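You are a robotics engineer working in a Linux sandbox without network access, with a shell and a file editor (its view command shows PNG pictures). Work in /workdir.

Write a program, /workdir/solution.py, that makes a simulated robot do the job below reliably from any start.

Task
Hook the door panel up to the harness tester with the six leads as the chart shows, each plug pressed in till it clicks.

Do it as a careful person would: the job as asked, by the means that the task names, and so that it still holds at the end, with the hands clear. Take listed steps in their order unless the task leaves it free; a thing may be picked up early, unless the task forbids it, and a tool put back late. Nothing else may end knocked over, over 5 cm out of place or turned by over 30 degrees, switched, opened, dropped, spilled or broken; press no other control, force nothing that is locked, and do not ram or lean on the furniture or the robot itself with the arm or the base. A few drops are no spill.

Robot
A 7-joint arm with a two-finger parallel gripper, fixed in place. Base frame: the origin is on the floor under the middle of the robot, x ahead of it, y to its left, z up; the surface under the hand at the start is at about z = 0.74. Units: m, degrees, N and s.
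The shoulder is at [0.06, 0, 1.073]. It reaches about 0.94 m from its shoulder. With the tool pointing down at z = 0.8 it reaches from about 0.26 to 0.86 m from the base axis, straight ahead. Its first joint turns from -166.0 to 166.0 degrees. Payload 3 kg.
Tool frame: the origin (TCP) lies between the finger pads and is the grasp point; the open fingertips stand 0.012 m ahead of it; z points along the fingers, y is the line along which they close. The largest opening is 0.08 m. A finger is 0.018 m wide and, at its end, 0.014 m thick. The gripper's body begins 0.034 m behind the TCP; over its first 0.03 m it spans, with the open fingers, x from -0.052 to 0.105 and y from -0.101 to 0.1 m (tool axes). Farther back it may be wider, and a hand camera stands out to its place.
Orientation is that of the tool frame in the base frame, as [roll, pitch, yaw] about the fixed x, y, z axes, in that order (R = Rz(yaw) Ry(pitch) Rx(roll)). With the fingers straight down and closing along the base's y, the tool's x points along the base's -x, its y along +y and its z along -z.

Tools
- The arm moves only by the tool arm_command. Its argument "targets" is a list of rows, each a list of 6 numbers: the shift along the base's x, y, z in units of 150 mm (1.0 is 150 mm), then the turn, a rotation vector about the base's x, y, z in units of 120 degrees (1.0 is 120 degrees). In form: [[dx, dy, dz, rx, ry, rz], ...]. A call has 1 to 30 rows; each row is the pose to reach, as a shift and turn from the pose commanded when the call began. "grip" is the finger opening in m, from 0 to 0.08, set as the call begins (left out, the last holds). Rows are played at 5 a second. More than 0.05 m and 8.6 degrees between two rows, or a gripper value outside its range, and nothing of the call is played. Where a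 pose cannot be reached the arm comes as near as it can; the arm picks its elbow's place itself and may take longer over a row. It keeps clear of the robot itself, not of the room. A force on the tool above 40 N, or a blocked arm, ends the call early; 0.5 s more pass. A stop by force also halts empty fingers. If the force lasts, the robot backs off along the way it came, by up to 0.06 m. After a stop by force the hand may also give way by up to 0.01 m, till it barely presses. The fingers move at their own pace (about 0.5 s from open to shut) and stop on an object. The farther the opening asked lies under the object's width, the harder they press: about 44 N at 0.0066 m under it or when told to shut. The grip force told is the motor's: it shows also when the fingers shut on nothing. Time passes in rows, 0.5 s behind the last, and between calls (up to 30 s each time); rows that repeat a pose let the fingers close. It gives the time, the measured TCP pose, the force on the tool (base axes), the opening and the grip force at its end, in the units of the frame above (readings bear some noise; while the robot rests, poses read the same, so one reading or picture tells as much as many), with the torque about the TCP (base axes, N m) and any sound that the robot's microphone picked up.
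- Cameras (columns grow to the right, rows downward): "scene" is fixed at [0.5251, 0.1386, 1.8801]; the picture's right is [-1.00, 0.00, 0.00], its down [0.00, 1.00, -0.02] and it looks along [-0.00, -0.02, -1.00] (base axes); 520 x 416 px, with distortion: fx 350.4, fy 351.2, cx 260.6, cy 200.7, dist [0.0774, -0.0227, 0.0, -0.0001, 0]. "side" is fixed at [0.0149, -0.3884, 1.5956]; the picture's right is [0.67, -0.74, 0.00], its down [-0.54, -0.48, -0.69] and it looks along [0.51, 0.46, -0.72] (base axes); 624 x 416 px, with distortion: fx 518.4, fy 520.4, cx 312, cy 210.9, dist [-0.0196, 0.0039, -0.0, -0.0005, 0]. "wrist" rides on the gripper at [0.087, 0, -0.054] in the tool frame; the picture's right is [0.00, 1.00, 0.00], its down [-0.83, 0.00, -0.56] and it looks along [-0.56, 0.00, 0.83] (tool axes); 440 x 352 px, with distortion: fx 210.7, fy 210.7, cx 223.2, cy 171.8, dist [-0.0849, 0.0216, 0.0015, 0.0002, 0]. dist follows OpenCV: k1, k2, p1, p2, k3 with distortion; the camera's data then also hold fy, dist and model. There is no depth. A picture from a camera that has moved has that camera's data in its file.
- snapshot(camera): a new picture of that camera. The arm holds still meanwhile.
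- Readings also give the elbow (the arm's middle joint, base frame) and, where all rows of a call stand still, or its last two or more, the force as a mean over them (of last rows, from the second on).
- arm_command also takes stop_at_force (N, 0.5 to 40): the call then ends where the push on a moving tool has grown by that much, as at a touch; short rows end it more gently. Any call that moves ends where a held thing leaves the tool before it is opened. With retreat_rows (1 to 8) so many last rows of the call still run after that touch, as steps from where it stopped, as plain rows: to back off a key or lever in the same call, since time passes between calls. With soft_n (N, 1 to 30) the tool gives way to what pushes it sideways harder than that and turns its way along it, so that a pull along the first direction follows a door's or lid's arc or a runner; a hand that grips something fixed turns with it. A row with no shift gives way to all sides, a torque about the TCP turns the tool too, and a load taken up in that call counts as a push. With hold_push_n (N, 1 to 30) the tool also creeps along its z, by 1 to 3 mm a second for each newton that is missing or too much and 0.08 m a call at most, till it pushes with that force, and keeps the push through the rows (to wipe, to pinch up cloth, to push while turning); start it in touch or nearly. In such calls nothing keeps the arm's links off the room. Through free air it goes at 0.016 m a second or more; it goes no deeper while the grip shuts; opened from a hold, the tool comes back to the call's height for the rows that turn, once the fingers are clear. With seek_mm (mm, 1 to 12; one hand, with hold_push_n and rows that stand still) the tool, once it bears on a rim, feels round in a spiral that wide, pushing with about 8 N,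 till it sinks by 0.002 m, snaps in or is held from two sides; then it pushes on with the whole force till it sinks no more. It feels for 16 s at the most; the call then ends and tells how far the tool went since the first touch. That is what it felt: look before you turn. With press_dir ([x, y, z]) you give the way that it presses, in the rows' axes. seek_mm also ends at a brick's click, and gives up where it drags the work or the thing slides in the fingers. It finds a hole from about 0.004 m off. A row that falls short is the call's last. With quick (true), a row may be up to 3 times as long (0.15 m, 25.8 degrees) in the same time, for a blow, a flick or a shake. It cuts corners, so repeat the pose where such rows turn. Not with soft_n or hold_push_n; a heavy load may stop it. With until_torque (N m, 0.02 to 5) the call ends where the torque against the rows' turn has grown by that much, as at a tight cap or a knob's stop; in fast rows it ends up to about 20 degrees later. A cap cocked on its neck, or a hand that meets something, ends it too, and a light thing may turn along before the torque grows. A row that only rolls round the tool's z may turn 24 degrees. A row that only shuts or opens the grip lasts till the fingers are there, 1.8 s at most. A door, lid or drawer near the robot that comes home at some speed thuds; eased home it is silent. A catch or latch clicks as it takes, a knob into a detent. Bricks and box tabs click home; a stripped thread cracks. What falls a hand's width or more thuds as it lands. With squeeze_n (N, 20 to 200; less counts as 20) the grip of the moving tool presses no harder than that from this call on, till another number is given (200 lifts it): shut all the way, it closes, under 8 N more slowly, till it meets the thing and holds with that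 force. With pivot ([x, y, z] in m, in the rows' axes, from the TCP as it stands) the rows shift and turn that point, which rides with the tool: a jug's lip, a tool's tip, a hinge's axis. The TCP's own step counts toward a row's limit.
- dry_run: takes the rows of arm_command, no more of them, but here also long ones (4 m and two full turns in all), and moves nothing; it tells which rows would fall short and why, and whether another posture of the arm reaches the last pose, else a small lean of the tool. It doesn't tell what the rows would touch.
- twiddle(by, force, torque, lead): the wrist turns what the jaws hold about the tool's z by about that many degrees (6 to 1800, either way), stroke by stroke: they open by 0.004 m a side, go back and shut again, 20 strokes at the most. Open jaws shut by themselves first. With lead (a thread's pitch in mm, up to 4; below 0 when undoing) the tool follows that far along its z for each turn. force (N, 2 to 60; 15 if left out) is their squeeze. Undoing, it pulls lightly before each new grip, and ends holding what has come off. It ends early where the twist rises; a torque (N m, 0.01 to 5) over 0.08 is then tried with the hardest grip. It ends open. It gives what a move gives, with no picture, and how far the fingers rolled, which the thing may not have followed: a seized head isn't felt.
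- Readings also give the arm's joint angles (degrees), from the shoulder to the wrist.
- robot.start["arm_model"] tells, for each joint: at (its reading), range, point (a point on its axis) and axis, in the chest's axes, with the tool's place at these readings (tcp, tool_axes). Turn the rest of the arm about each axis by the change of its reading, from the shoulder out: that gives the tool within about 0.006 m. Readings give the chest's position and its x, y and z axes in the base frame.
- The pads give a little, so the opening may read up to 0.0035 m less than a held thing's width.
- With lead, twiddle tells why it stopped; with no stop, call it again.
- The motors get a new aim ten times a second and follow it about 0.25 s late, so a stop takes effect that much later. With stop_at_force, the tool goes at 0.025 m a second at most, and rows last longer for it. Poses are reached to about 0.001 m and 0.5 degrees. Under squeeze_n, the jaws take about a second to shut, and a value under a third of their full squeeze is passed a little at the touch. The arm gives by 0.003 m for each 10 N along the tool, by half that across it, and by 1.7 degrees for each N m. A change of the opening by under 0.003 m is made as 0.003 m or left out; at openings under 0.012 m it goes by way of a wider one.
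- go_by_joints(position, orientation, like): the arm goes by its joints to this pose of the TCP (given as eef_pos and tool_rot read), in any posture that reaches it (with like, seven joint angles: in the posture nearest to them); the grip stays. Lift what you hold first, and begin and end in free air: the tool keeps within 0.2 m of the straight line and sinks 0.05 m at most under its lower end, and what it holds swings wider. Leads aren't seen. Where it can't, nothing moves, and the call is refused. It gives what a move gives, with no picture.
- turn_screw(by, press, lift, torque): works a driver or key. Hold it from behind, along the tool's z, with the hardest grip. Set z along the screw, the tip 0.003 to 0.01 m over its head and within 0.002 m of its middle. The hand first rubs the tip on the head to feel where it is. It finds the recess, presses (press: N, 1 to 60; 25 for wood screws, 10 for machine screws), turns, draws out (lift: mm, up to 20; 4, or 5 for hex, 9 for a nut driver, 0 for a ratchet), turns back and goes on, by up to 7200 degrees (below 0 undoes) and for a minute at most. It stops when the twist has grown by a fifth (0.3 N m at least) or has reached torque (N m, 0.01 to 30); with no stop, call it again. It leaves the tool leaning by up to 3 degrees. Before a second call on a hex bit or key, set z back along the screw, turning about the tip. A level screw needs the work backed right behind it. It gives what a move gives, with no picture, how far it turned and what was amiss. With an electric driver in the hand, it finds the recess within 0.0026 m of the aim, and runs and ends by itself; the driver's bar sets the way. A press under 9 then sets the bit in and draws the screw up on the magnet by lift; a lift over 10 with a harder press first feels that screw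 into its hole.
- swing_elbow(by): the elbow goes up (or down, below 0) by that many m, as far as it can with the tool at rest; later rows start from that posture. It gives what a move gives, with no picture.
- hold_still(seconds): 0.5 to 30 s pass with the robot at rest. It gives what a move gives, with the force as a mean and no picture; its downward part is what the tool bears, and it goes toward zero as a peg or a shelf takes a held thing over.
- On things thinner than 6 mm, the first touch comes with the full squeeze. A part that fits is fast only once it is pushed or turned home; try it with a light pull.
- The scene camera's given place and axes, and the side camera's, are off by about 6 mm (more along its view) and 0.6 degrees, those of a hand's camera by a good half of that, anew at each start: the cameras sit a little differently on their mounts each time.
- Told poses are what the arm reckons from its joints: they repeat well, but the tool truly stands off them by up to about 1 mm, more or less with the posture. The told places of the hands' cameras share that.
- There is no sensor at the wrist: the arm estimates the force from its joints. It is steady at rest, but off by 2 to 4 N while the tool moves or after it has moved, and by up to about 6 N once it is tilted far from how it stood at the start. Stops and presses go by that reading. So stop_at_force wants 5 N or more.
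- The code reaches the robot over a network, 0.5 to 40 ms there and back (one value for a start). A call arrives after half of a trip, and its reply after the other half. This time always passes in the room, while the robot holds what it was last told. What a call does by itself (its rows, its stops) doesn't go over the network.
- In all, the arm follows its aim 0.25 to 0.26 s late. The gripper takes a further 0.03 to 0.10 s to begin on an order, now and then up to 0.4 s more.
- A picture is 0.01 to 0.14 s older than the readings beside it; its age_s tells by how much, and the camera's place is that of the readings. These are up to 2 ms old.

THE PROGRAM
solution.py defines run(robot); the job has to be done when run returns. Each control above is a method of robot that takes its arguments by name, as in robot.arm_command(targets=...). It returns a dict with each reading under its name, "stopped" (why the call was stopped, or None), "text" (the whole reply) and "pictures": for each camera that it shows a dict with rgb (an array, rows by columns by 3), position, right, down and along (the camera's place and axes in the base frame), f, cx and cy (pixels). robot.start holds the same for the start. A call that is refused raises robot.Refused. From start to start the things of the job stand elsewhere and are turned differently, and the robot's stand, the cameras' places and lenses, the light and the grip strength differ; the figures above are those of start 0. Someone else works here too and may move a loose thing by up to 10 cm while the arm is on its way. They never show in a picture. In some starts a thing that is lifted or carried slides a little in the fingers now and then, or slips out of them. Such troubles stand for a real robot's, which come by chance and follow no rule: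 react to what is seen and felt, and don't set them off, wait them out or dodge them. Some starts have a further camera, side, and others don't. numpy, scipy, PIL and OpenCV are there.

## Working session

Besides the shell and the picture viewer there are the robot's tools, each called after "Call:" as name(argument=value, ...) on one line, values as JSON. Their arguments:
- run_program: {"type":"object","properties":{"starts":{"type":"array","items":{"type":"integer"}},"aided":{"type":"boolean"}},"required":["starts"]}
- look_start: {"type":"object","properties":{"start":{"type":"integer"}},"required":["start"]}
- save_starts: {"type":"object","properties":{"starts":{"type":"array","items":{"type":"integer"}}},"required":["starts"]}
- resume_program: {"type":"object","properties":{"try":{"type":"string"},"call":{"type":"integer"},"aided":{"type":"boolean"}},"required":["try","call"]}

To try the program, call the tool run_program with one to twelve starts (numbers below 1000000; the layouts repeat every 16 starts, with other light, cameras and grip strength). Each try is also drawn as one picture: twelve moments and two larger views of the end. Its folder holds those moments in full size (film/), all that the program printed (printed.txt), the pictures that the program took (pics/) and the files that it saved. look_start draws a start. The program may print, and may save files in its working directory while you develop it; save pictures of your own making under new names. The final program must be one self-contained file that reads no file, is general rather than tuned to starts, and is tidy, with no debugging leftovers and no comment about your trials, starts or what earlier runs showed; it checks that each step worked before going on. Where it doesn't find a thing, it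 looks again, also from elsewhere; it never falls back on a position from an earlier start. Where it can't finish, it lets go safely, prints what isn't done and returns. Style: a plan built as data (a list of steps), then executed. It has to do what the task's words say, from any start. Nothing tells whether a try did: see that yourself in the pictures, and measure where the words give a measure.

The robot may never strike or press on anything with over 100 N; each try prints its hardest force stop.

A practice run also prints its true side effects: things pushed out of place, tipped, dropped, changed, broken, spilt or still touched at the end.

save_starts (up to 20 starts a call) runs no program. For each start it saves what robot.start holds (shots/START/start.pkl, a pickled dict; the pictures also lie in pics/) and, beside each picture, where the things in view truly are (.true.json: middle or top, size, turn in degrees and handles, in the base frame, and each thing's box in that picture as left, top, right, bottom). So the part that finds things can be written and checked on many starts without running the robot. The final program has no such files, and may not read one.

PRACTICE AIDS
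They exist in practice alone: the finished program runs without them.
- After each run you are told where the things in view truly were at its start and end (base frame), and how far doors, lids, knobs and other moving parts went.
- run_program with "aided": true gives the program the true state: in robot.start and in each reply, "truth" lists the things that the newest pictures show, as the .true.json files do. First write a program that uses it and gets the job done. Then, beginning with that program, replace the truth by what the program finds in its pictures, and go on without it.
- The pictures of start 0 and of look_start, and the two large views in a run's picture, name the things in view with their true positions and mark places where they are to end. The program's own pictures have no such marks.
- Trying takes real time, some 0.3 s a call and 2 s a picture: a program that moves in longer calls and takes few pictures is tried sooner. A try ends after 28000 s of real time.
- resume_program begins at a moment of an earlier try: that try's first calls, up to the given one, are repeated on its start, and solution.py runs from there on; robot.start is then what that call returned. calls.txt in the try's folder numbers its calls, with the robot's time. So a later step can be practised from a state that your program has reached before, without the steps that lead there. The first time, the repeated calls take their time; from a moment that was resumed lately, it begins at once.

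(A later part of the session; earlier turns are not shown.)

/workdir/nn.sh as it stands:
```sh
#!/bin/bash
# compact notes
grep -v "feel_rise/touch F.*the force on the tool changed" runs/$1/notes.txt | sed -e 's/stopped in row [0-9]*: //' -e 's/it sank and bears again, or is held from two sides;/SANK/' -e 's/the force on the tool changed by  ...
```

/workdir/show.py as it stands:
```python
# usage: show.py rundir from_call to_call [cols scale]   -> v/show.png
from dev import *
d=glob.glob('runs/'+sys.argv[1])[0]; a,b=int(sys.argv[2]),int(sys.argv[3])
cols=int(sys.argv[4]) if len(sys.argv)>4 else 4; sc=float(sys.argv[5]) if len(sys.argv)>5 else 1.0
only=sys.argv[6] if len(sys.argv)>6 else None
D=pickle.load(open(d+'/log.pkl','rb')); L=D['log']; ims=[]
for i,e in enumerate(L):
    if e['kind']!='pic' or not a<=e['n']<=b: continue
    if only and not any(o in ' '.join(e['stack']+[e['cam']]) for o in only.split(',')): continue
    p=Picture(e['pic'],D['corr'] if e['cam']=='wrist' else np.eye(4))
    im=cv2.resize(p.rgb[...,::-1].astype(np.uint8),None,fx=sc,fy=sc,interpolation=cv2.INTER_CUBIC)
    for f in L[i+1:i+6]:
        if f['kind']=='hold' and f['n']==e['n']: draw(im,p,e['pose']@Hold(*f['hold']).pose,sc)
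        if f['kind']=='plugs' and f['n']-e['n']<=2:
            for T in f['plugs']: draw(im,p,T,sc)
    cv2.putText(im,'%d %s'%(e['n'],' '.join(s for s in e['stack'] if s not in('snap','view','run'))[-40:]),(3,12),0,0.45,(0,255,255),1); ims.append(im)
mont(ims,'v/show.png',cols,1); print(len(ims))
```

```bash
cd /workdir && for s in 40 42 43 44 45 46 47 49 51; do echo "#### $s"; ./ns.sh 050_start$s | cut -c1-520; done
```

```text
#### 40
wP5@22 g60/w/l30 h56,ov165? h4,ov86 h4,ov80 SNAP LT(0.24,-0.1[0])
wT3@53 g90/w/l0 h89,ov201? h17,ov102 h15,ov151 SNAP LF(0.14,-0.1[0]) f-0.1
bP2@89 g70/w/l20 h66,ov170? h8,ov57 h5,ov90 SNAP LT(0.30,0.3)
bT4@122 g90/w/l0 T:come_round T:come_round !!something was in the way
bT4@139 g60/n/l32 T:come_round T:come_round !!something was in the way U
bT4@160 T:pinch | pinched [-0.048,0.0,0.004] opening 0.0031 call 173 !!the plug has to be laid elsewhere first T:put_down | put down at [-0.31,0.08] call 176
bT4@185 g90/w/l12 h86,ov74? h14,ov0 !!held like this,the plug cannot go into its socket [204 put_down/touch ] | put down at [-0.33,-0.02] call 204
bT4@212 g80/w/l19 T:come_round T:come_round T:come_round !!something was in the way
bT4@231 | pinched [0.038,0.0,0.004] opening 0.0027 call 244 !!the plug has to be laid elsewhere first T:put_down | put down at [-0.31,0.08] call 247 U
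bT4@258 g50/n/l22 h43,ov235? h3,ov156 h2,ov129 | cable@279 -160 | swept@283 -145 h4,ov131 SNAP LT(0.35,-0.3)
rP1@292 g60/w/l30 h56,ov149? h6,ov71 h6,ov69 | cable@313 -89 | swept@317 -35 h6,ov69 SNAP LT(0.35,-0.1[0])
rT2@326 U g90/n/l0 h80,ov213 h2,ov118 h2,ov137 SNAP LT(0.35,-0.1[0])
gP6@362 U g60/w/l32 T:come_round h57,ov5! h0,ov1 !!held like this,the plug cannot go into its socket T:put_down | put down at [-0.28,0.17] call 388
gP6@397 g70/w/l20 h59,ov191 h5,ov116 h5,ov113! SNAP LT(0.28,-0.4[0])
gT5@428 U g90/w/l0 h89,ov208? h23,ov90 h23,ov131 sank f5.3 snap f0.5
yT1@473 g60/w/l30 h55,ov158? h3,ov108 h3,ov103 SNAP LT(0.33,0.1[0])
yP3@506 U g90/w/l12 h90,ov119? h7,ov53 h8,ov35 SNAP LT(0.33,0.0[0])
oT6@538 g60/w/l30 h56,ov160? h4,ov91 h4,ov92 SNAP LT(0.32,-0.4[0])
oP4@569 g90/w/l0 h91,ov197! h17,ov94 h20,ov76! SNAP LT(0.21,0.4[0]) | !! All twelve plugs have clicked home. | END seated 12 t 1250 cpu 52
#### 42
wP5@23 g60/w/l30 h56,ov162? h5,ov93 h9,ov92 SNAP LT(0.29,0.0[0])
wT3@54 g90/w/l0 T:come_round h86,ov158? h8,ov105 h4,ov200 T:enter SNAP LF(0.17,0.3[0]) f10.3 [90 thumb/ease the held thing left the tool; the commanded pose is] f4.0 T:draw_out !!something was in the way
wT3@102 f6.7 f3.7 [120 draw_out pop] | drawn out@120 h1,ov49! T:enter T:enter [126 seat/enter [0.1,-0.1,-1.1]] h10,ov61! T:enter T:enter h10,ov45! T:enter T:enter !!the plug did not go into its socket T:put_down | put down at [0.31,0.08] call 148
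wT3@156 fNone g90/w/l21 !!the fingers stand at 0.0211 m: the plug is askew o T:put_down | put down at [0.32,0.05] call 182
wT3@190 g80/n/l32 [199 fetch/pick the force on the tool passed its limit at 40 N (the] h70,ov158 h7,ov105 h8,ov97 SNAP LF(0.17,0.5[0]) f0.6
bP2@225 | no grasp [[0.135,0.258,0.007],[0.134,0.296,0.009]] | pinched [-0.044,0.0,0.004] opening 0.0032 call 239 !!the plug has to be laid elsewhere first | put down at [0.28,0.14] call 243
bP2@251 g60/w/l30 h54,ov154? h10,ov38 h8,ov77 SNAP LT(0.31,0.1)
bT4@282 g60/n/l13 h56,ov244? h12,ov93 h12,ov102 | cable@303 -50 | swept@307 -145 h12,ov105 | cable@308 -50 | swept@312 -35 h12,ov104 | cable@313 -60 | swept@317 145 h12,ov106 | cable@318 -60 SNAP LT(0.35,0.1)
rP1@327 g60/w/l30 h56,ov152? h8,ov60 h8,ov71 sank f4.4 snap f0.2
rT2@365 U g-90/w/l0 h90,ov176! h-14,ov82 h-15,ov94 SNAP LT(0.32,1.3[0]) f0.8 [402 draw_out pop] | drawn out@402 h10,ov145 SNAP LT(0.31,-0.3[0])
gP6@413 g70/w/l20 h65,ov130? h12,ov42 h16,ov50 sank f5.4 f5.3 f5.0 f4.9 [459 seat/thumb the force on the tool passed its limit at 41 N (the] f4.2 | drawn out@467 h7,ov218 SNAP LT(0.31,0.2[0])
gT5@478 g90/n/l0 T:come_round h78,ov246 h14,ov140 h15,ov121 SNAP LT(0.27,0.4[0])
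yT1@509 g60/w/l30 h56,ov148? h7,ov85 h10,ov80 SNAP LT(0.33,0.4[0])
yP3@541 g70/w/l20 h66,ov142? h9,ov62 h14,ov51 SNAP LT(0.32,0.4[0])
oT6@571 g60/n/l27 T:come_round T:come_round h64,ov36 h2,ov31 h1,ov39 | cable@598 -5 | swept@602 -145 h2,ov39 | cable@603 -10 | swept@607 0 h2,ov43 [611 seat/enter [-1.5,-1.2,-2.7]] !!the arm fell short U
oT6@622 [630 revisit/thumb the held thing left the tool; the commanded pose is] f12.9 f7.3 [636 revisit/thumb the held thing left the tool; the commanded pose is sna] f2.4 [644 draw_out pop] | drawn out@644 h9,ov165 SNAP LT(0.30,0.5[0])
oP4@655 g60/w/l30 h57,ov139? h7,ov66 h8,ov38 SNAP LT(0.34,0.3[0]) | !! All twelve plugs have clicked home. | END seated 12 t 1355 cpu 54
#### 43
wP5@22 g80/n/l21 !!the fingers closed to 0.0000 m,which is no plug
wP5@39 g60/w/l32 !!the plug is no longer where it lay
wP5@52 !!the hand has no room to take the lead
wP5@67 g90/w/l22 T:come_round !!the fingers closed to 0.0000 m,which is no plug
wP5@87 g70/n/l23 h68,ov46? h12,ov20 h20,ov12 sank f1.9 [118 seat/thumb the force on the tool passed its limit at 40 N (the sna] f0.2
wT3@125 U g90/w/l0 h86,ov177? h11,ov115 h6,ov217 SNAP LF(0.15,0.1[0]) f5.1 f2.0 [166 draw_out pop] | drawn out@166 h-4,ov43! T:enter T:enter h40,ov2 !!the plug has turned in the fingers T:put_down | put down at [0.32,-0.07] call 179
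wT3@187 fNone g70/n/l29 h70,ov213? h9,ov67 h55,ov0 !!the plug has turned in the fingers | put down at [0.26,-0.09] call 223
wT3@231 g30/w/l42 h23,ov96 h1,ov111 h-0,ov110 T:enter sank f3.0 snap f-0.4
bP2@268 g80/w/l18 h77,ov34 h15,ov0 !!held like this,the plug cannot go into its socket | put down at [-0.28,-0.04] call 290 U
bP2@300 g20/n/l39 h22,ov209? h20,ov206 SNAP LT(0.32,0.1)
bT4@324 g60/w/l30 h54,ov127? h5,ov50 h5,ov62 | cable@346 -143 | swept@350 -145 h4,ov66 sank f2.7 f2.6 f2.2 f2.2 [374 seat/thumb the force on the tool passed its limit at 42 N (the] f2.4 | drawn out@382 h6,ov181 | cable@384 -168 | swept@388 -180 h7,ov186 | cable@389 -173 T:sweep | swept@393 -145 h3,ov157 | cable@394 -173 | swept@398 -35 h4,ov120 | cable@399 -158 sank f3.3 f2.3 [412 seat/thumb the force on the tool passed its limit at 41 N (the sna] f2.1 [419 draw_out pop] | drawn out@419 h12,ov167 | cable@421 -163 |
rP1@435 U g60/w/l30 h56,ov164? h7,ov69 h11,ov76 SNAP LT(0.35,0.2[0])
rT2@467 U g70/w/l20 h66,ov151? h7,ov73 h6,ov77 sank f3.7 f3.4 snap f0.3
gP6@511 U g60/n/l30 h55,ov124? h8,ov50 h10,ov54 SNAP LT(0.30,-0.1[0])
gT5@545 U g60/n/l30 h44,ov207 h9,ov117 h10,ov120 SNAP LT(0.24,0.0[0])
yT1@582 g60/w/l30 h56,ov172? h8,ov85 h12,ov93 SNAP LT(0.34,0.1[0])
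yP3@615 g70/w/l20 h66,ov176? h6,ov94 h5,ov97 | cable@642 10 | swept@646 0 h5,ov110 SNAP LT(0.34,0.5[0])
oT6@655 U g60/w/l30 h56,ov166? h7,ov74 h11,ov87 SNAP LT(0.35,-0.0[0])
oP4@687 U g60/w/l30 h59,ov128? h9,ov50 h14,ov38 SNAP LT(0.33,0.3[0]) | !! All twelve plugs have clicked home. | END seated 12 t 1450 cpu 58
#### 44
wP5@22 g90/w/l12 h89,ov108? h14,ov38 h16,ov25 sank f5.3 f4.9 f4.3 f3.9 [91 seat/thumb the force on the tool passed its limit at 41 N (the] f3.5 | drawn out@98 h9,ov209 SNAP LT(0.22,-0.2[0])
wT3@109 g90/w/l0 [120 fetch/pick ] h89,ov144? h11,ov106 h12,ov94 SNAP LT(0.23,-0.1[0])
bP2@140 U g70/w/l20 h66,ov141? h9,ov46 h10,ov41 SNAP LT(0.32,0.3)
bT4@173 g50/w/l40 T:come_round T:come_round !!something was in the way
bT4@193 g60/w/l30 T:come_round h47,ov61 h-8,ov80 h-9,ov76 | cable@216 106 | swept@220 145 h-10,ov74 SNAP LT(0.34,0.4)
rP1@229 g60/w/l30 h56,ov164? h6,ov82 h6,ov90 SNAP LT(0.36,0.3[0])
rT2@259 g70/w/l20 h66,ov171? h5,ov87 h5,ov84 SNAP LT(0.34,-0.1[0])
gP6@289 g60/w/l30 h57,ov160? h5,ov58 h5,ov75 SNAP LT(0.28,-0.2[0])
gT5@322 U g90/n/l0 T:come_round h84,ov169 h13,ov53 h13,ov66 sank f4.8 f4.1 f3.7 f3.4 snap f-0.4
yT1@377 g60/w/l30 h56,ov165? h6,ov80 h5,ov93 SNAP LT(0.33,-0.3[0])
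yP3@409 g60/w/l30 h57,ov165? h3,ov72 h3,ov64 SNAP LT(0.33,-0.1[1])
oT6@439 U g60/w/l30 h56,ov152? h9,ov62 h8,ov77 | cable@463 -144 | swept@467 -145 h8,ov79 SNAP LT(0.35,-0.1[0])
oP4@476 g60/w/l30 h56,ov143? h8,ov68 h8,ov67 SNAP LT(0.36,-0.1[0]) | !! All twelve plugs have clicked home. | END seated 12 t 1026 cpu 43
#### 45
wP5@22 g60/w/l30 h56,ov170? h2,ov96 h-2,ov195 SNAP LT(0.29,0.4[0])
wT3@53 g60/w/l30 h55,ov159? h11,ov64 h8,ov167 SNAP LF(0.16,0.0[0]) f-0.4
bP2@87 g60/n/l30 h52,ov164? h6,ov59 h5,ov120! SNAP LT(0.30,0.1)
bT4@119 g60/n/l22 T:come_round h57,ov112? h8,ov34 h7,ov51 f5.4 f4.1 [159 seat/thumb the force on the tool passed its limit at 40 N (the sna] f0.0
rP1@166 U g60/w/l30 h56,ov141? h8,ov75 h7,ov66 SNAP LT(0.34,0.1[0])
rT2@199 g-90/n/l0 h-82,ov188! h120,ov239! h119,ov246 !!the plug has turned in the fingers [229 put_down/touch ] | put down at [-0.38,-0.0] call 229 U
rT2@240 g30/n/l32 h26,ov284? h11,ov213 h9,ov202 | cable@260 83 | swept@264 145 h10,ov224 | cable@265 -92 | swept@269 -145 h9,ov204 | cable@270 -167 | swept@274 -35 h10,ov213 | cable@275 -167 SNAP LF(0.11,1.2[0]) f-0.3
gP6@289 g60/n/l30 h56,ov156? h7,ov62 h6,ov76 SNAP LT(0.26,-0.2[0])
gT5@321 g90/n/l0 h87,ov253? h19,ov104 h19,ov115 sank f2.8 snap f-0.2
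yT1@361 g60/w/l30 h57,ov143? h7,ov84 h7,ov78 | cable@384 13 | swept@388 145 h13,ov76 | cable@389 -162 | swept@393 -145 h12,ov77 | cable@394 -157 | swept@398 -35 h12,ov80 | cable@399 -157 sank f4.4 snap f-0.2
yP3@416 g70/w/l20 h66,ov163? h5,ov86 h6,ov74 SNAP LT(0.34,-0.0[0])
oT6@450 g60/w/l30 h56,ov155? h7,ov94 h12,ov74 SNAP LT(0.34,-0.1[0])
oP4@481 g80/w/l10 h76,ov162? h6,ov103 h9,ov55 SNAP LT(0.33,-0.1[0]) U | !! All twelve plugs have clicked home. | END seated 12 t 1052 cpu 45
#### 46
wP5@23 g60/n/l30 h56,ov156? h6,ov97 h11,ov92 SNAP LT(0.22,-0.0[0])
wT3@54 g90/w/l0 T:come_round T:come_round T:come_round !!something was in the way
wT3@74 U g80/w/l16 T:come_round !!something was in the way
wT3@93 | pinched [-0.048,0.0,0.004] opening 0.0031 call 106 !!the plug has to be laid elsewhere first | put down at [0.33,0.03] call 109
wT3@117 g90/w/l0 h86,ov172? h9,ov110 h5,ov206 SNAP LF(0.18,0.8[0]) f-0.1
bP2@151 g60/w/l30 h54,ov159? h8,ov41 h6,ov92 SNAP LT(0.31,-0.1)
bT4@182 g40/n/l26 h45,ov197? h12,ov100 h12,ov123 | cable@203 123 | swept@207 145 h11,ov129 SNAP LT(0.35,-0.1)
rP1@216 U g60/w/l30 h56,ov159? h9,ov71 h9,ov79 sank f1.3 snap f-0.2
rT2@256 U g-90/n/l0 h-83,ov290! h101,ov233 T:stand_up !!something was in the way | put down at [-0.38,0.0] call 281 U
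rT2@292 g60/n/l30 h56,ov234? h6,ov122 h6,ov117 | cable@312 -32 | swept@316 -145 h6,ov108 | cable@317 -32 | swept@321 -35 h10,ov89 | cable@322 -87 | swept@326 145 h11,ov115 | cable@327 -47 sank f4.5 snap f-0.7
gP6@344 g60/n/l30 h55,ov151? h7,ov54 h7,ov72 SNAP LT(0.30,0.0[0])
gT5@375 g90/n/l0 h90,ov216? h84,ov153 h16,ov63 h16,ov76 sank f4.2 f3.8 [418 seat/thumb the force on the tool passed its limit at 40 N (the sna] f-0.4
yT1@425 g60/w/l31 h57,ov68? h11,ov22 h12,ov28 | cable@449 -177 | swept@453 -180 h13,ov32 | cable@454 3 | swept@458 0 h13,ov34 | cable@459 13 | swept@463 145 h13,ov34 | cable@464 13 f2.6 snap f-0.7
yP3@481 g-80/w/l10 h-78,ov226! h-10,ov90 h-11,ov90 | cable@507 -41 | swept@511 -145 h-15,ov85 sank f3.6 snap f-0.6
oT6@528 g60/w/l30 h57,ov171? h4,ov74 h4,ov87 | cable@551 -142 | swept@555 -145 h4,ov92 SNAP LT(0.36,-0.3[0])
oP4@564 g90/w/l0 h86,ov186? h83,ov162 h13,ov74 h11,ov102 SNAP LT(0.33,0.1[0]) | !! All twelve plugs have clicked home. | END seated 12 t 1228 cpu 49
#### 47
wP5@22 g70/w/l20 h66,ov131? h5,ov80 h19,ov67 SNAP LF(0.17,-0.1[0]) f0.7
wT3@58 U g90/w/l9 h86,ov166? h7,ov136 h4,ov209 T:enter sank h3,ov225 T:enter h9,ov233 T:enter [100 seat/enter the force on the tool passed its limit at 40 N (the [-4] !!the plug did not go into its socket T:put_down | put down at [0.32,-0.05] call 105
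wT3@113 fNone g60/n/l30 h78,ov167 h8,ov110 h7,ov130 sank [153 seat/thumb the held thing left the tool; the commanded pose is] f5.5 [155 seat/thumb the force on the tool passed its limit at 40 N (the sna] f0.2
bP2@162 g60/n/l30 h53,ov111? h10,ov32 h12,ov23 sank h12,ov31 h16,ov49 sank !!the plug did not go into its socket | put down at [-0.28,0.08] call 209
bP2@218 fNone g40/n/l29 h36,ov262? h9,ov156 h10,ov139 SNAP LT(0.31,-0.1)
bT4@265 U g80/n/l16 T:come_round T:come_round T:come_round h72,ov185 h24,ov88 h25,ov77 | cable@297 -22 | swept@301 -35 h25,ov82 sank f4.6 snap f0.1
rP1@318 U g60/w/l30 h57,ov116? h6,ov58 h6,ov60 | cable@341 -81 | swept@345 -35 h3,ov63 SNAP LT(0.36,-0.5[0])
rT2@354 U g-90/w/l0 h93,ov185! h-14,ov101 h-14,ov108 SNAP LT(0.32,1.0[0]) f0.8 [390 draw_out pop] | drawn out@390 h7,ov192! | cable@392 8 T:sweep | swept@396 145 h5,ov171! | cable@397 13 T:sweep | swept@401 0 h22,ov0! T:enter [406 seat/enter [-2.7,-3.0,-0.6]] h11,ov199! T:enter h11,ov211! T:enter [422 seat/enter [7.0,-1.9,-2.9]] !!the plug did not go into its socket | put down at [-0.38,0.01] call 428 [432 recover/let_go thud]
rT2@436 fNone g50/w/l40 h35,ov216 h9,ov198 h11,ov154 sank f5.0 f4.6 f3.1 f3.1 f3.1 | drawn out@502 h6,ov188 SNAP LT(0.36,-0.1[0])
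gP6@513 g60/n/l30 h55,ov113? h12,ov31 h16,ov44 sank f5.3 [545 seat/thumb the force on the tool passed its limit at 40 N (the sna] f0.3
gT5@552 U g90/w/l0 h91,ov189? h15,ov71 h15,ov71 | cable@577 -122 | swept@581 -145 h17,ov88 sank f4.4 f4.5 [594 seat/thumb the force on the tool passed its limit at 40 N (the] f2.1 snap f0.4 [607 let_go ]
yT1@607 [608 let_go the force on the tool passed its limit at 46 N (the] g60/w/l30 h56,ov150? h7,ov70 h8,ov89 SNAP LT(0.32,0.3[0])
yP3@640 g60/w/l30 h55,ov151? h5,ov74 | !! the panel has been shifted by 0.017 m h6,ov70 SNAP LT(0.36,0.1[0])
oT6@672 U g60/w/l30 h56,ov142? h9,ov68 h9,ov77 | cable@696 -112 | swept@700 -145 h8,ov75 SNAP LT(0.30,-0.9[0])
oP4@709 g80/w/l10 h76,ov169? h8,ov86 h8,ov86 SNAP LT(0.37,-0.1[0]) | !! the tester has been shifted by 0.002 m | !! All twelve plugs have clicked home. | END seated 12 t 1542 cpu 56
#### 49
wP5@23 g50/n/l40 h44,ov138? h4,ov85 h7,ov71 SNAP LT(0.28,-0.3[0])
wT3@54 g80/w/l4 h74,ov183? h7,ov133 h7,ov155 sank f3.6 [85 seat/thumb the force on the tool passed its limit at 40 N (the sna] f-0.1
bP2@92 g60/n/l30 h53,ov126? h11,ov37 h13,ov86 sank f4.8 [123 seat/thumb the force on the tool passed its limit at 40 N (the sna] f-0.1
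bT4@130 g60/w/l30 h43,ov191 h4,ov109 h8,ov119 SNAP LT(0.35,-0.5)
rP1@158 g60/w/l30 h55,ov163? h7,ov76 h6,ov76 | cable@180 98 | swept@184 35 h6,ov78 | cable@185 103 | swept@189 145 h6,ov73 SNAP LT(0.36,-0.2[0])
rT2@198 U g-90/w/l0 h91,ov99! h-12,ov92 h-14,ov57! sank f4.6 snap f-0.3
gP6@241 g90/w/l12 h86,ov75? h13,ov8 h13,ov10 sank f5.6 snap f-0.3
gT5@281 U g90/n/l0 h78,ov218 h16,ov93 h16,ov95 SNAP LT(0.30,-0.2[0])
yT1@314 g60/w/l30 h57,ov151? h11,ov69 h10,ov66 SNAP LT(0.32,-0.3[0])
yP3@346 g70/w/l20 h67,ov142? h4,ov76 h5,ov68 SNAP LT(0.33,0.1[0])
oT6@376 g60/w/l30 h56,ov158? h8,ov70 h9,ov80 | cable@398 -141 | swept@402 -145 h11,ov82 [406 seat/enter [1.9,-2.9,-4.1]] h8,ov73 sank f3.8 f3.5 f3.3 f2.8 [434 seat/thumb the force on the tool passed its limit at 41 N (the] f2.0 | drawn out@441 h7,ov186 SNAP LT(0.36,0.4[0])
oP4@452 g80/w/l10 h77,ov168? h10,ov86 h16,ov75 SNAP LT(0.32,0.3[0]) U | !! All twelve plugs have clicked home. | END seated 12 t 990 cpu 40
#### 51
wP5@23 g60/w/l30 h56,ov149? h7,ov64 h11,ov74 SNAP LF(0.19,0.1[0]) f0.8 [59 draw_out pop] | drawn out@59 | !! the panel has been shifted by 0.001 m h6,ov176 SNAP LT(0.25,-0.1[0])
wT3@70 g80/n/l26 [83 fetch/pick the held thing left the tool; the commanded pose is] !!the arm stopped: the held thing left the tool; the
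wT3@92 g80/n/l26 h73,ov197? h5,ov157 h24,ov0! SNAP LF(0.16,0.3[0]) f7.4 [124 thumb/ease the held thing left the tool; the commanded pose is] f1.7 [131 draw_out pop] | drawn out@131 h10,ov155! T:enter h14,ov148 SNAP LF(0.16,0.3[0]) f5.1 f0.7
bP2@159 g60/w/l30 h54,ov148? h8,ov42 | !! the panel has been shifted by 0.002 m h8,ov84 SNAP LT(0.31,0.0)
bT4@190 g60/w/l30 h44,ov200 h9,ov63 h9,ov92 SNAP LT(0.27,0.7) f0.7
rP1@225 g60/w/l30 [235 fetch/pick the held thing left the tool; the commanded pose is] !!the arm stopped: the held thing left the tool; the
rP1@245 g60/w/l30 h57,ov129? h7,ov69 h11,ov77 SNAP LT(0.35,0.5[0])
rT2@275 U g-90/w/l0 h93,ov143! h-18,ov98 h-18,ov111 SNAP LF(0.29,1.9[0]) f0.7
gP6@311 g60/n/l30 h55,ov141? h9,ov60 h8,ov79 SNAP LT(0.27,0.5[0])
gT5@342 U g90/n/l0 T:come_round h80,ov167 h11,ov61 h15,ov77 | cable@367 -164 | swept@371 -180 h15,ov86 | cable@372 -164 T:sweep | swept@376 -145 h14,ov80 | cable@377 -164 | swept@381 -35 h15,ov76 | cable@382 21 sank f4.7 f4.6 f4.4 snap f0.5 T:let_go
yT1@408 g60/w/l30 h57,ov141? h7,ov63 h9,ov78 SNAP LT(0.31,0.1[0])
yP3@440 g70/w/l20 h67,ov140? h8,ov69 h10,ov71 SNAP LT(0.34,-0.2[0])
oT6@474 g80/w/l16 T:come_round h77,ov129? h10,ov62 h10,ov64 | cable@498 151 | swept@502 145 h10,ov68 | cable@503 91 | swept@507 35 h9,ov53 | cable@508 66 | swept@512 -145 h11,ov52 | cable@513 96 sank f2.9 snap f0.5
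oP4@530 U g80/w/l10 h77,ov159? h8,ov66 h9,ov40 sank f3.8 snap f0.2 | !! All twelve plugs have clicked home. | END seated 12 t 1102 cpu 46
```

```bash
cd /workdir && ./nn.sh 050_start41 200 | sed -n 8,30p; python show.py 050_start41 53 125 4 1
```

```text
 looks@50 True match 0.25 rise 0.1 true [0]
== white tester 3 call 53 t 105 q [38,-28,-35,154,-20,52,-158]
 grasp@58 plug [0.304,-0.039,0.007] r 0.42 head 15 pitch 0 xup 1.00 | ang 90 w1 lean 12 open 29 of 1 err [[-0.8,1.5,0.5]]
 hold@65 [5.1,0.1,14.2] 86 w1 ov77 guess [5.0,12.0] 90 match 0.36 KEPT | err [-3.8,0.5,0.2] tilt 90 true 90
 hold@72 [-6.8,-0.3,20.6] 9 w1 ov33 guess [-4.0,22.0] 4 match 0.32 used | err [3.2,0.0,-1.9] tilt 8 true 11
 hold@76 [-8.1,-0.5,21.2] 10 w1 ov24 guess [-7.0,21.0] 9 match 0.34 used | err [0.7,-1.0,-1.2] tilt 1 true 3
 call 79 seat/enter F [-1,1,0] SANK [4.3,-0.3,-6.7]
 hold@82 [-8.6,-0.5,20.3] 10 w1 ov26 guess [-8.0,21.0] 10 match 0.32 used | err [1.9,-1.0,-0.7] tilt 0 true 1
 call 86 seat/enter F [-1,-1,10] [-0.5,-1.9,-29.8]
 felt@90 None
!! white lead into tester socket 3: the plug has not gone home
== white tester 3 call 99 t 221 q [14,0,-10,126,-3,69,-7]
 felt@107 None
!! white lead into tester socket 3: no loose white plug was found
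== white tester 3 call 148 t 297 q [31,0,-27,126,-3,69,-7]
!! white lead into tester socket 3: no loose white plug was found
== white tester 3 call 186 t 349 q [33,-1,-28,126,-3,69,-7]
!! the arm fell short; looking from elsewhere
!! the arm fell short; looking from elsewhere
!! the arm fell short; looking from elsewhere
!! white lead into tester socket 3: no loose white plug was found
 call 214 recover/park/untwist F [-1,0,-1] 
== white tester 3 call 218 t 403 q [9,-1,-5,126,-3,69,-7]
17
```

View /workdir/v/show.png

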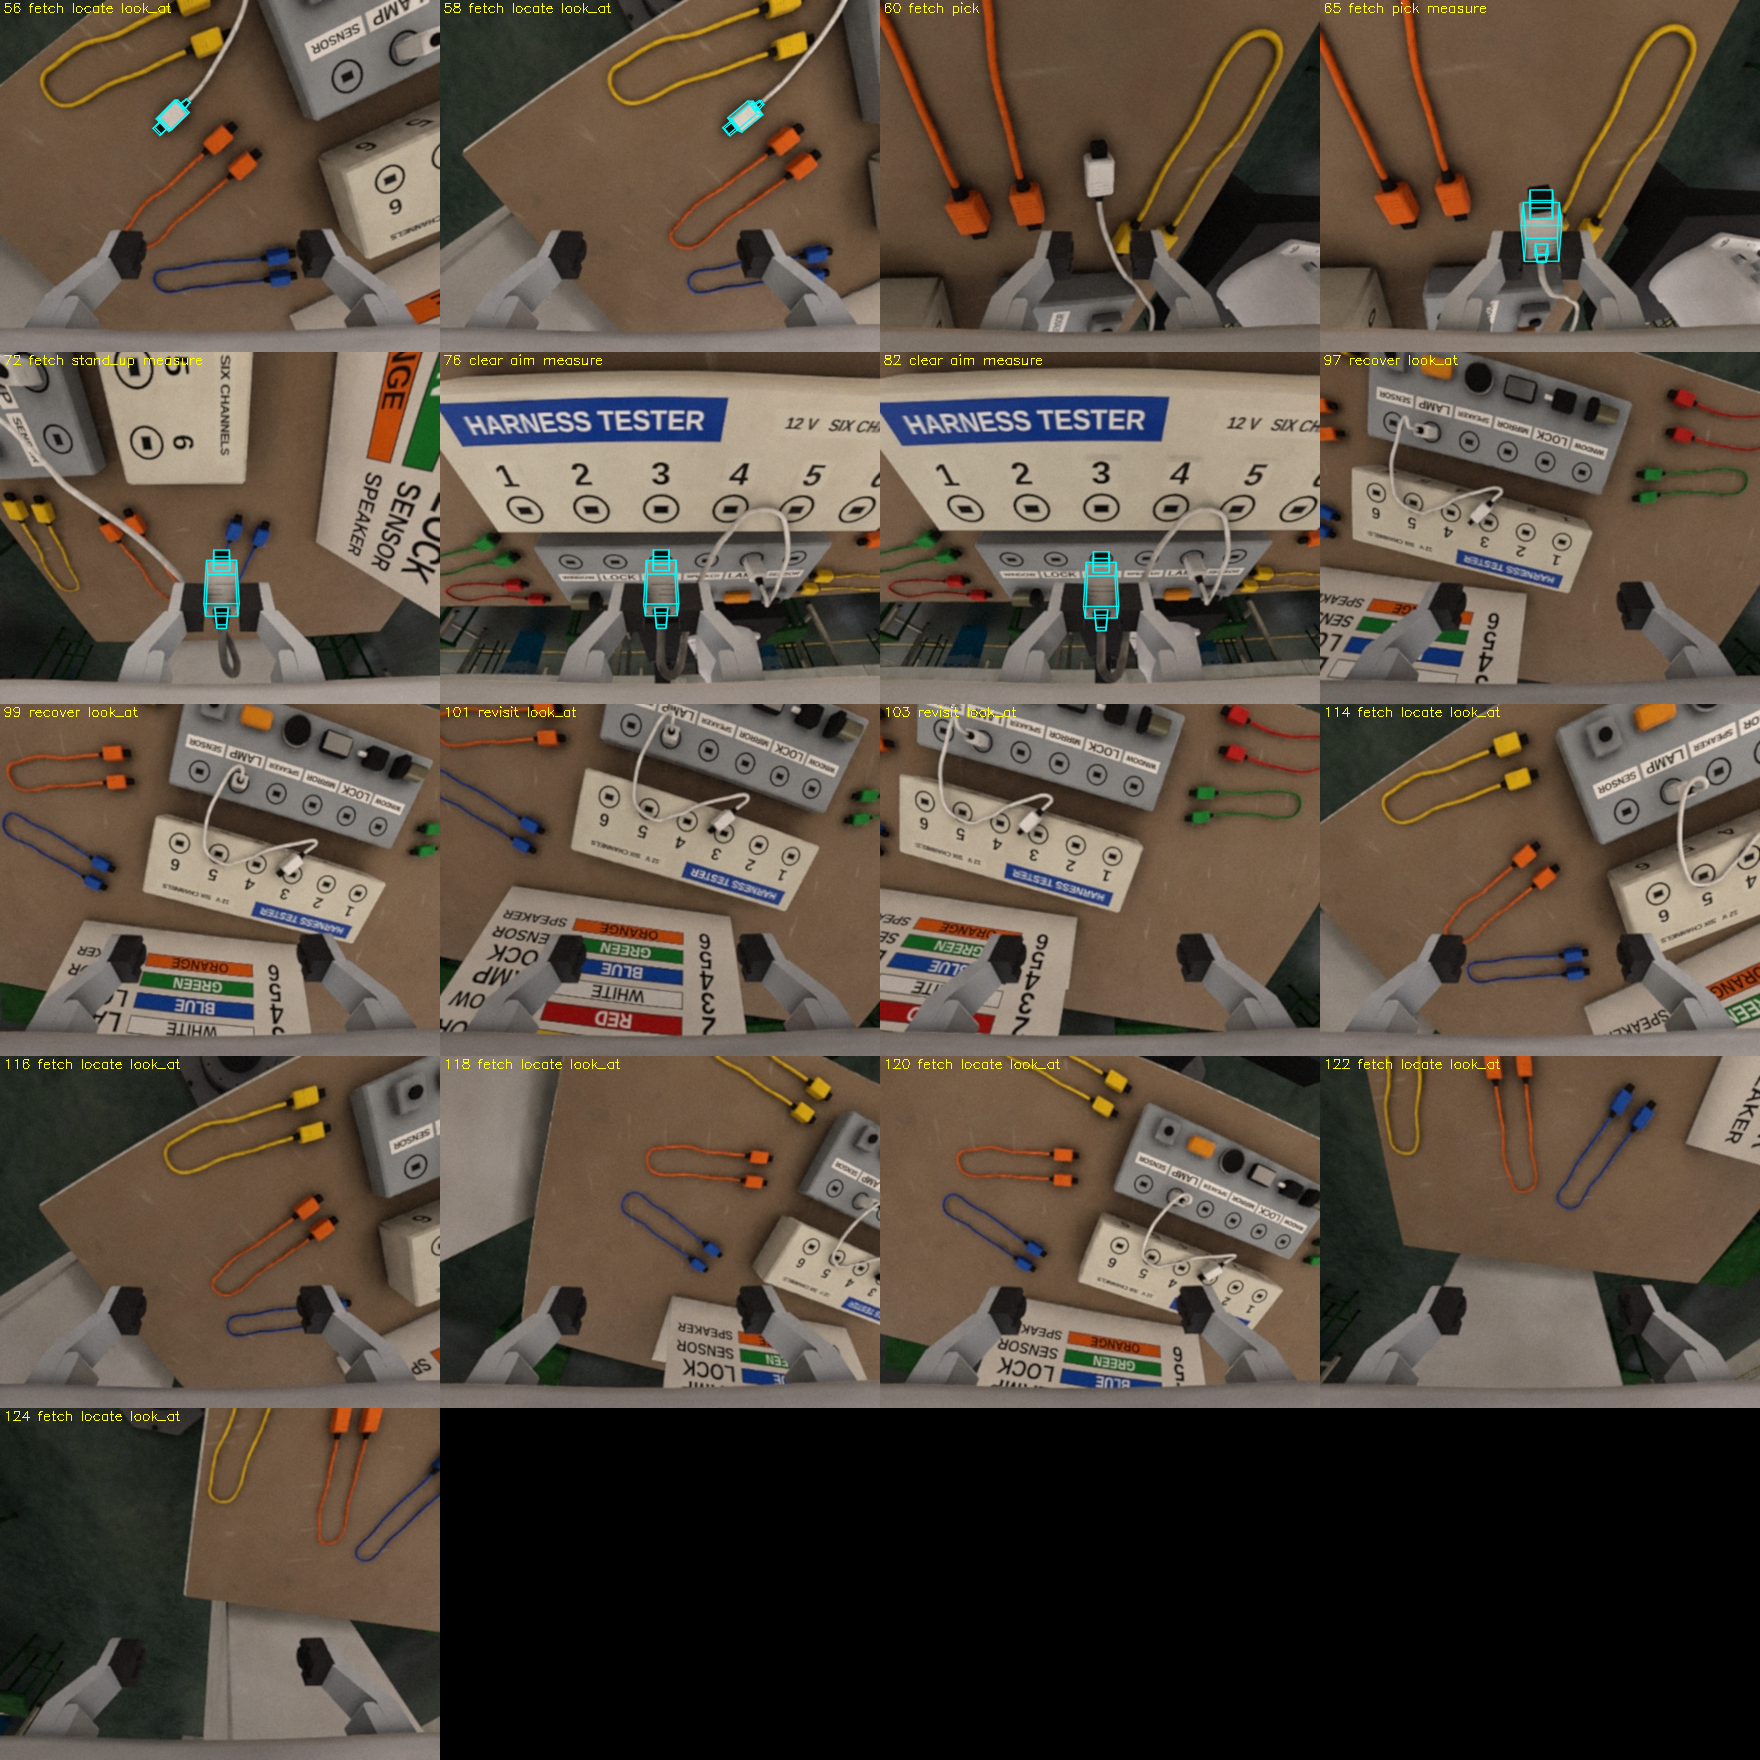

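```bash
cd /workdir && ./nn.sh 050_start48 230 | awk '/== green panel 6 call 251/,/== yellow tester/' | cut -c1-200; python show.py 050_start48 251 460 5 0.85 pick,pinch,measure,locate
```

```text
== green panel 6 call 251 t 507 q [-18,10,42,120,-8,53,-152]
 call 253 park/untwist F [0,1,0] 
 grasp@261 plug [-0.228,0.093,0.007] r 0.69 head -62 pitch 0 xup 1.00 | ang 90 w1 lean 12 open 29 of 2 err [[-9.4,-5.0,-1.5]]
!! green lead into panel socket 6: the plug is no longer where it lay
== green panel 6 call 270 t 542 q [7,8,0,115,-2,72,-6]
 grasp@274 plug [-0.24,0.073,0.007] r 0.68 head 161 pitch 0 xup 1.00 | ang 90 w1 lean 22 open 31 of 2 err [[0.1,-3.0,-1.5]]
!! green lead into panel socket 6: the fingers closed to 0.0000 m,which is no plug
 call 287 recover/park/untwist F [1,1,-1] 
== green panel 6 call 291 t 586 q [10,8,-3,115,-2,72,-7]
!! green lead into panel socket 6: the hand has no room to take the lead
== green panel 6 call 305 t 605 q [9,8,-1,115,-2,72,-6]
 grasp@309 plug [-0.218,0.099,0.007] r 0.69 head 119 pitch 0 xup 1.00 | ang 90 w1 lean 12 open 29 of 2 err [[-1.4,-1.1,-1.5]]
 call 313 pick/come_round/touch F [-1,1,1] TOUCH 
 call 315 pick/come_round/touch F [1,0,2] TOUCH 
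!! green lead into panel socket 6: something was in the way
== green panel 6 call 324 t 644 q [-12,8,20,115,-5,72,-4]
 grasp@328 plug [-0.219,0.101,0.019] r 0.69 head 112 pitch -39 xup 0.76 | ang 60 w1 lean 14 open 27 of 2 err [[0.2,-1.1,6.5]]
 call 332 pick/come_round/touch F [2,1,0] TOUCH 
 hold@338 [-2.8,-0.6,16.2] 82 w1 ov35 guess [5.0,6.0] 60 match 0.32 used | err [-2.4,1.2,2.2] tilt 72 true 76
 hold@344 [-13.9,-0.2,16.6] 13 w1 ov1 guess [-7.0,20.0] 4 match 0.37 used | err [0.5,0.0,0.2] tilt 13 true 13
!! green lead into panel socket 6: held like this,the plug cannot go into its socket
 put down at [-0.28,0.11] call 347
 call 353 recover/park/untwist F [1,0,-1] 
== green panel 6 call 357 t 712 q [10,8,-3,116,-2,72,-7]
 grasp@365 plug [-0.332,-0.003,0.009] r 0.69 head -156 pitch 0 xup 0.00 | ang 60 w0 lean 30 open 24 of 2 err [[0.3,-0.9,-1.0]]
 hold@372 [3.1,-0.7,10.3] 57 w0 ov205 guess [2.0,10.0] 60 match 0.33 KEPT | err [-1.8,0.9,-1.1] tilt 90 true 90
 hold@378 [-7.1,0.4,13.2] 4 w0 ov113 guess [-6.0,15.0] 4 match 0.35 used | err [0.8,0.3,0.8] tilt 4 true 5
 hold@384 [-6.2,0.3,14.1] 9 w0 ov110 guess [-7.0,13.0] 4 match 0.34 used | err [1.3,0.5,0.3] tilt 5 true 5
 call 387 seat/enter F [2,0,-1] SANK snap [0.1,-0.5,-8.8]
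 looks@389 True match 0.27 rise -0.3 true [0]
== green tester 5 call 392 t 783 q [-7,-20,6,151,3,48,-87]
 grasp@397 plug [0.328,0.073,0.009] r 0.57 head 136 pitch 0 xup 0.00 | ang 60 w0 lean 30 open 24 of 1 err [[-0.4,-1.5,0.0]]
 call 402 pick/come_round/touch F [2,1,2] TOUCH 
!! green lead into tester socket 5: the fingers closed to 0.0078 m,which is no plug
== green tester 5 call 414 t 824 q [23,9,3,114,2,72,10]
 grasp@418 plug [0.309,0.091,0.007] r 0.58 head 153 pitch 0 xup 1.00 | ang 60 w1 lean 30 open 27 of 1 err [[-1.9,-2.6,0.5]]
 call 422 pick/come_round/touch F [1,-1,-2] TOUCH 
 call 425 pick/come_round/touch F [1,1,-2] TOUCH 
!! green lead into tester socket 5: something was in the way
 call 430 recover/park/untwist F [0,1,-1] 
== green tester 5 call 434 t 867 q [11,8,-4,115,-2,72,-7]
 call 445 fetch/pinch/touch F [2,0,0] TOUCH 
!! green lead into tester socket 5: the fingers missed the cable
== green tester 5 call 454 t 906 q [-1,10,28,115,-1,71,12]
 grasp@459 plug [0.315,0.092,0.007] r 0.58 head 178 pitch 0 xup 1.00 | ang 60 w1 lean 30 open 27 of 1 err [[-1.3,-2.1,0.5]]
 hold@466 [3.0,-0.4,12.8] 54 w1 ov140 guess [1.0,12.0] 60 match 0.34 KEPT | err [-2.4,-0.9,-1.8] tilt 90 true 90
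 call 469 fetch/stand_up F [0,1,-1] the held thing left the tool; the commanded pose is 
!! green lead into tester socket 5: the arm stopped: the held thing left the tool; the commanded pose is now the measured one
 call 473 recover/put_down/touch F [0,1,-1] TOUCH 
 put down at [0.38,-0.08] call 473
== green tester 5 call 481 t 964 q [14,9,13,114,1,72,11]
 grasp@489 plug [0.328,-0.036,0.007] r 0.46 head -129 pitch 0 xup 1.00 | ang 60 w1 lean 30 open 27 of 1 err [[-1.0,-2.3,-1.5]]
 call 493 pick/come_round/touch F [0,0,0] TOUCH 
!! green lead into tester socket 5: the fingers closed to 0.0036 m,which is no plug
== green tester 5 call 506 t 1006 q [18,9,8,114,2,72,10]
 pinched [0.121,0.0,0.004] opening 0.0036 call 519
!! green lead into tester socket 5: the plug has to be laid elsewhere first
 call 520 recover/climb_out/touch F [0,4,-6] TOUCH 
 call 521 climb_out/shed/touch F [3,4,-5] the force on the tool changed by as much as was ask 
 call 522 recover/climb_out/touch F [2,8,-8] TOUCH 
 call 523 climb_out/shed/touch F [-4,-2,-4] the force on the tool changed by as much as was ask 
 call 524 recover/climb_out/touch F [-2,0,-4] TOUCH 
 call 525 climb_out/shed/touch F [-3,-2,-3] TOUCH 
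 call 526 recover/climb_out/touch F [-3,-3,-5] TOUCH 
 call 527 climb_out/shed/touch F [-1,-3,-4] TOUCH 
 call 528 recover/climb_out/touch F [-2,-4,-4] TOUCH 
 call 529 recover/climb_out/touch F [2,-6,-19] 
 call 530 recover/put_down/carry F [0,1,-1] pop
!! while putting the lead down: the arm fell short
!! the panel has been shifted by 0.035 m
== green tester 5 call 538 t 1071 q [32,9,-6,114,4,72,9]
 grasp@550 plug [0.189,0.014,0.015] r 0.49 head 137 pitch 6 xup 0.92 | ang 70 w1 lean 33 open 33 of 1 err [[-0.1,-0.8,4.8]]
 call 554 pick/come_round/touch F [0,1,0] TOUCH 
!! green lead into tester socket 5: the fingers closed to 0.0021 m,which is no plug
 call 556 recover/ease F [1,1,-3] the force on the tool passed its limit at 40 N (the 
!! the panel has been shifted by 0.004 m
== green tester 5 call 564 t 1117 q [26,11,0,111,3,72,9]
 grasp@568 plug [0.192,0.004,0.007] r 0.48 head 152 pitch 0 xup 1.00 | ang 70 w1 lean 23 open 35 of 1 err [[0.2,-0.5,-0.5]]
 call 572 pick/come_round/touch F [-1,2,2] TOUCH 
 call 574 pick/come_round/touch F [-1,1,-2] TOUCH 
!! green lead into tester socket 5: something was in the way
== yellow tester 1 call 581 t 1151 q [39,12,-13,110,5,73,7]
40
```

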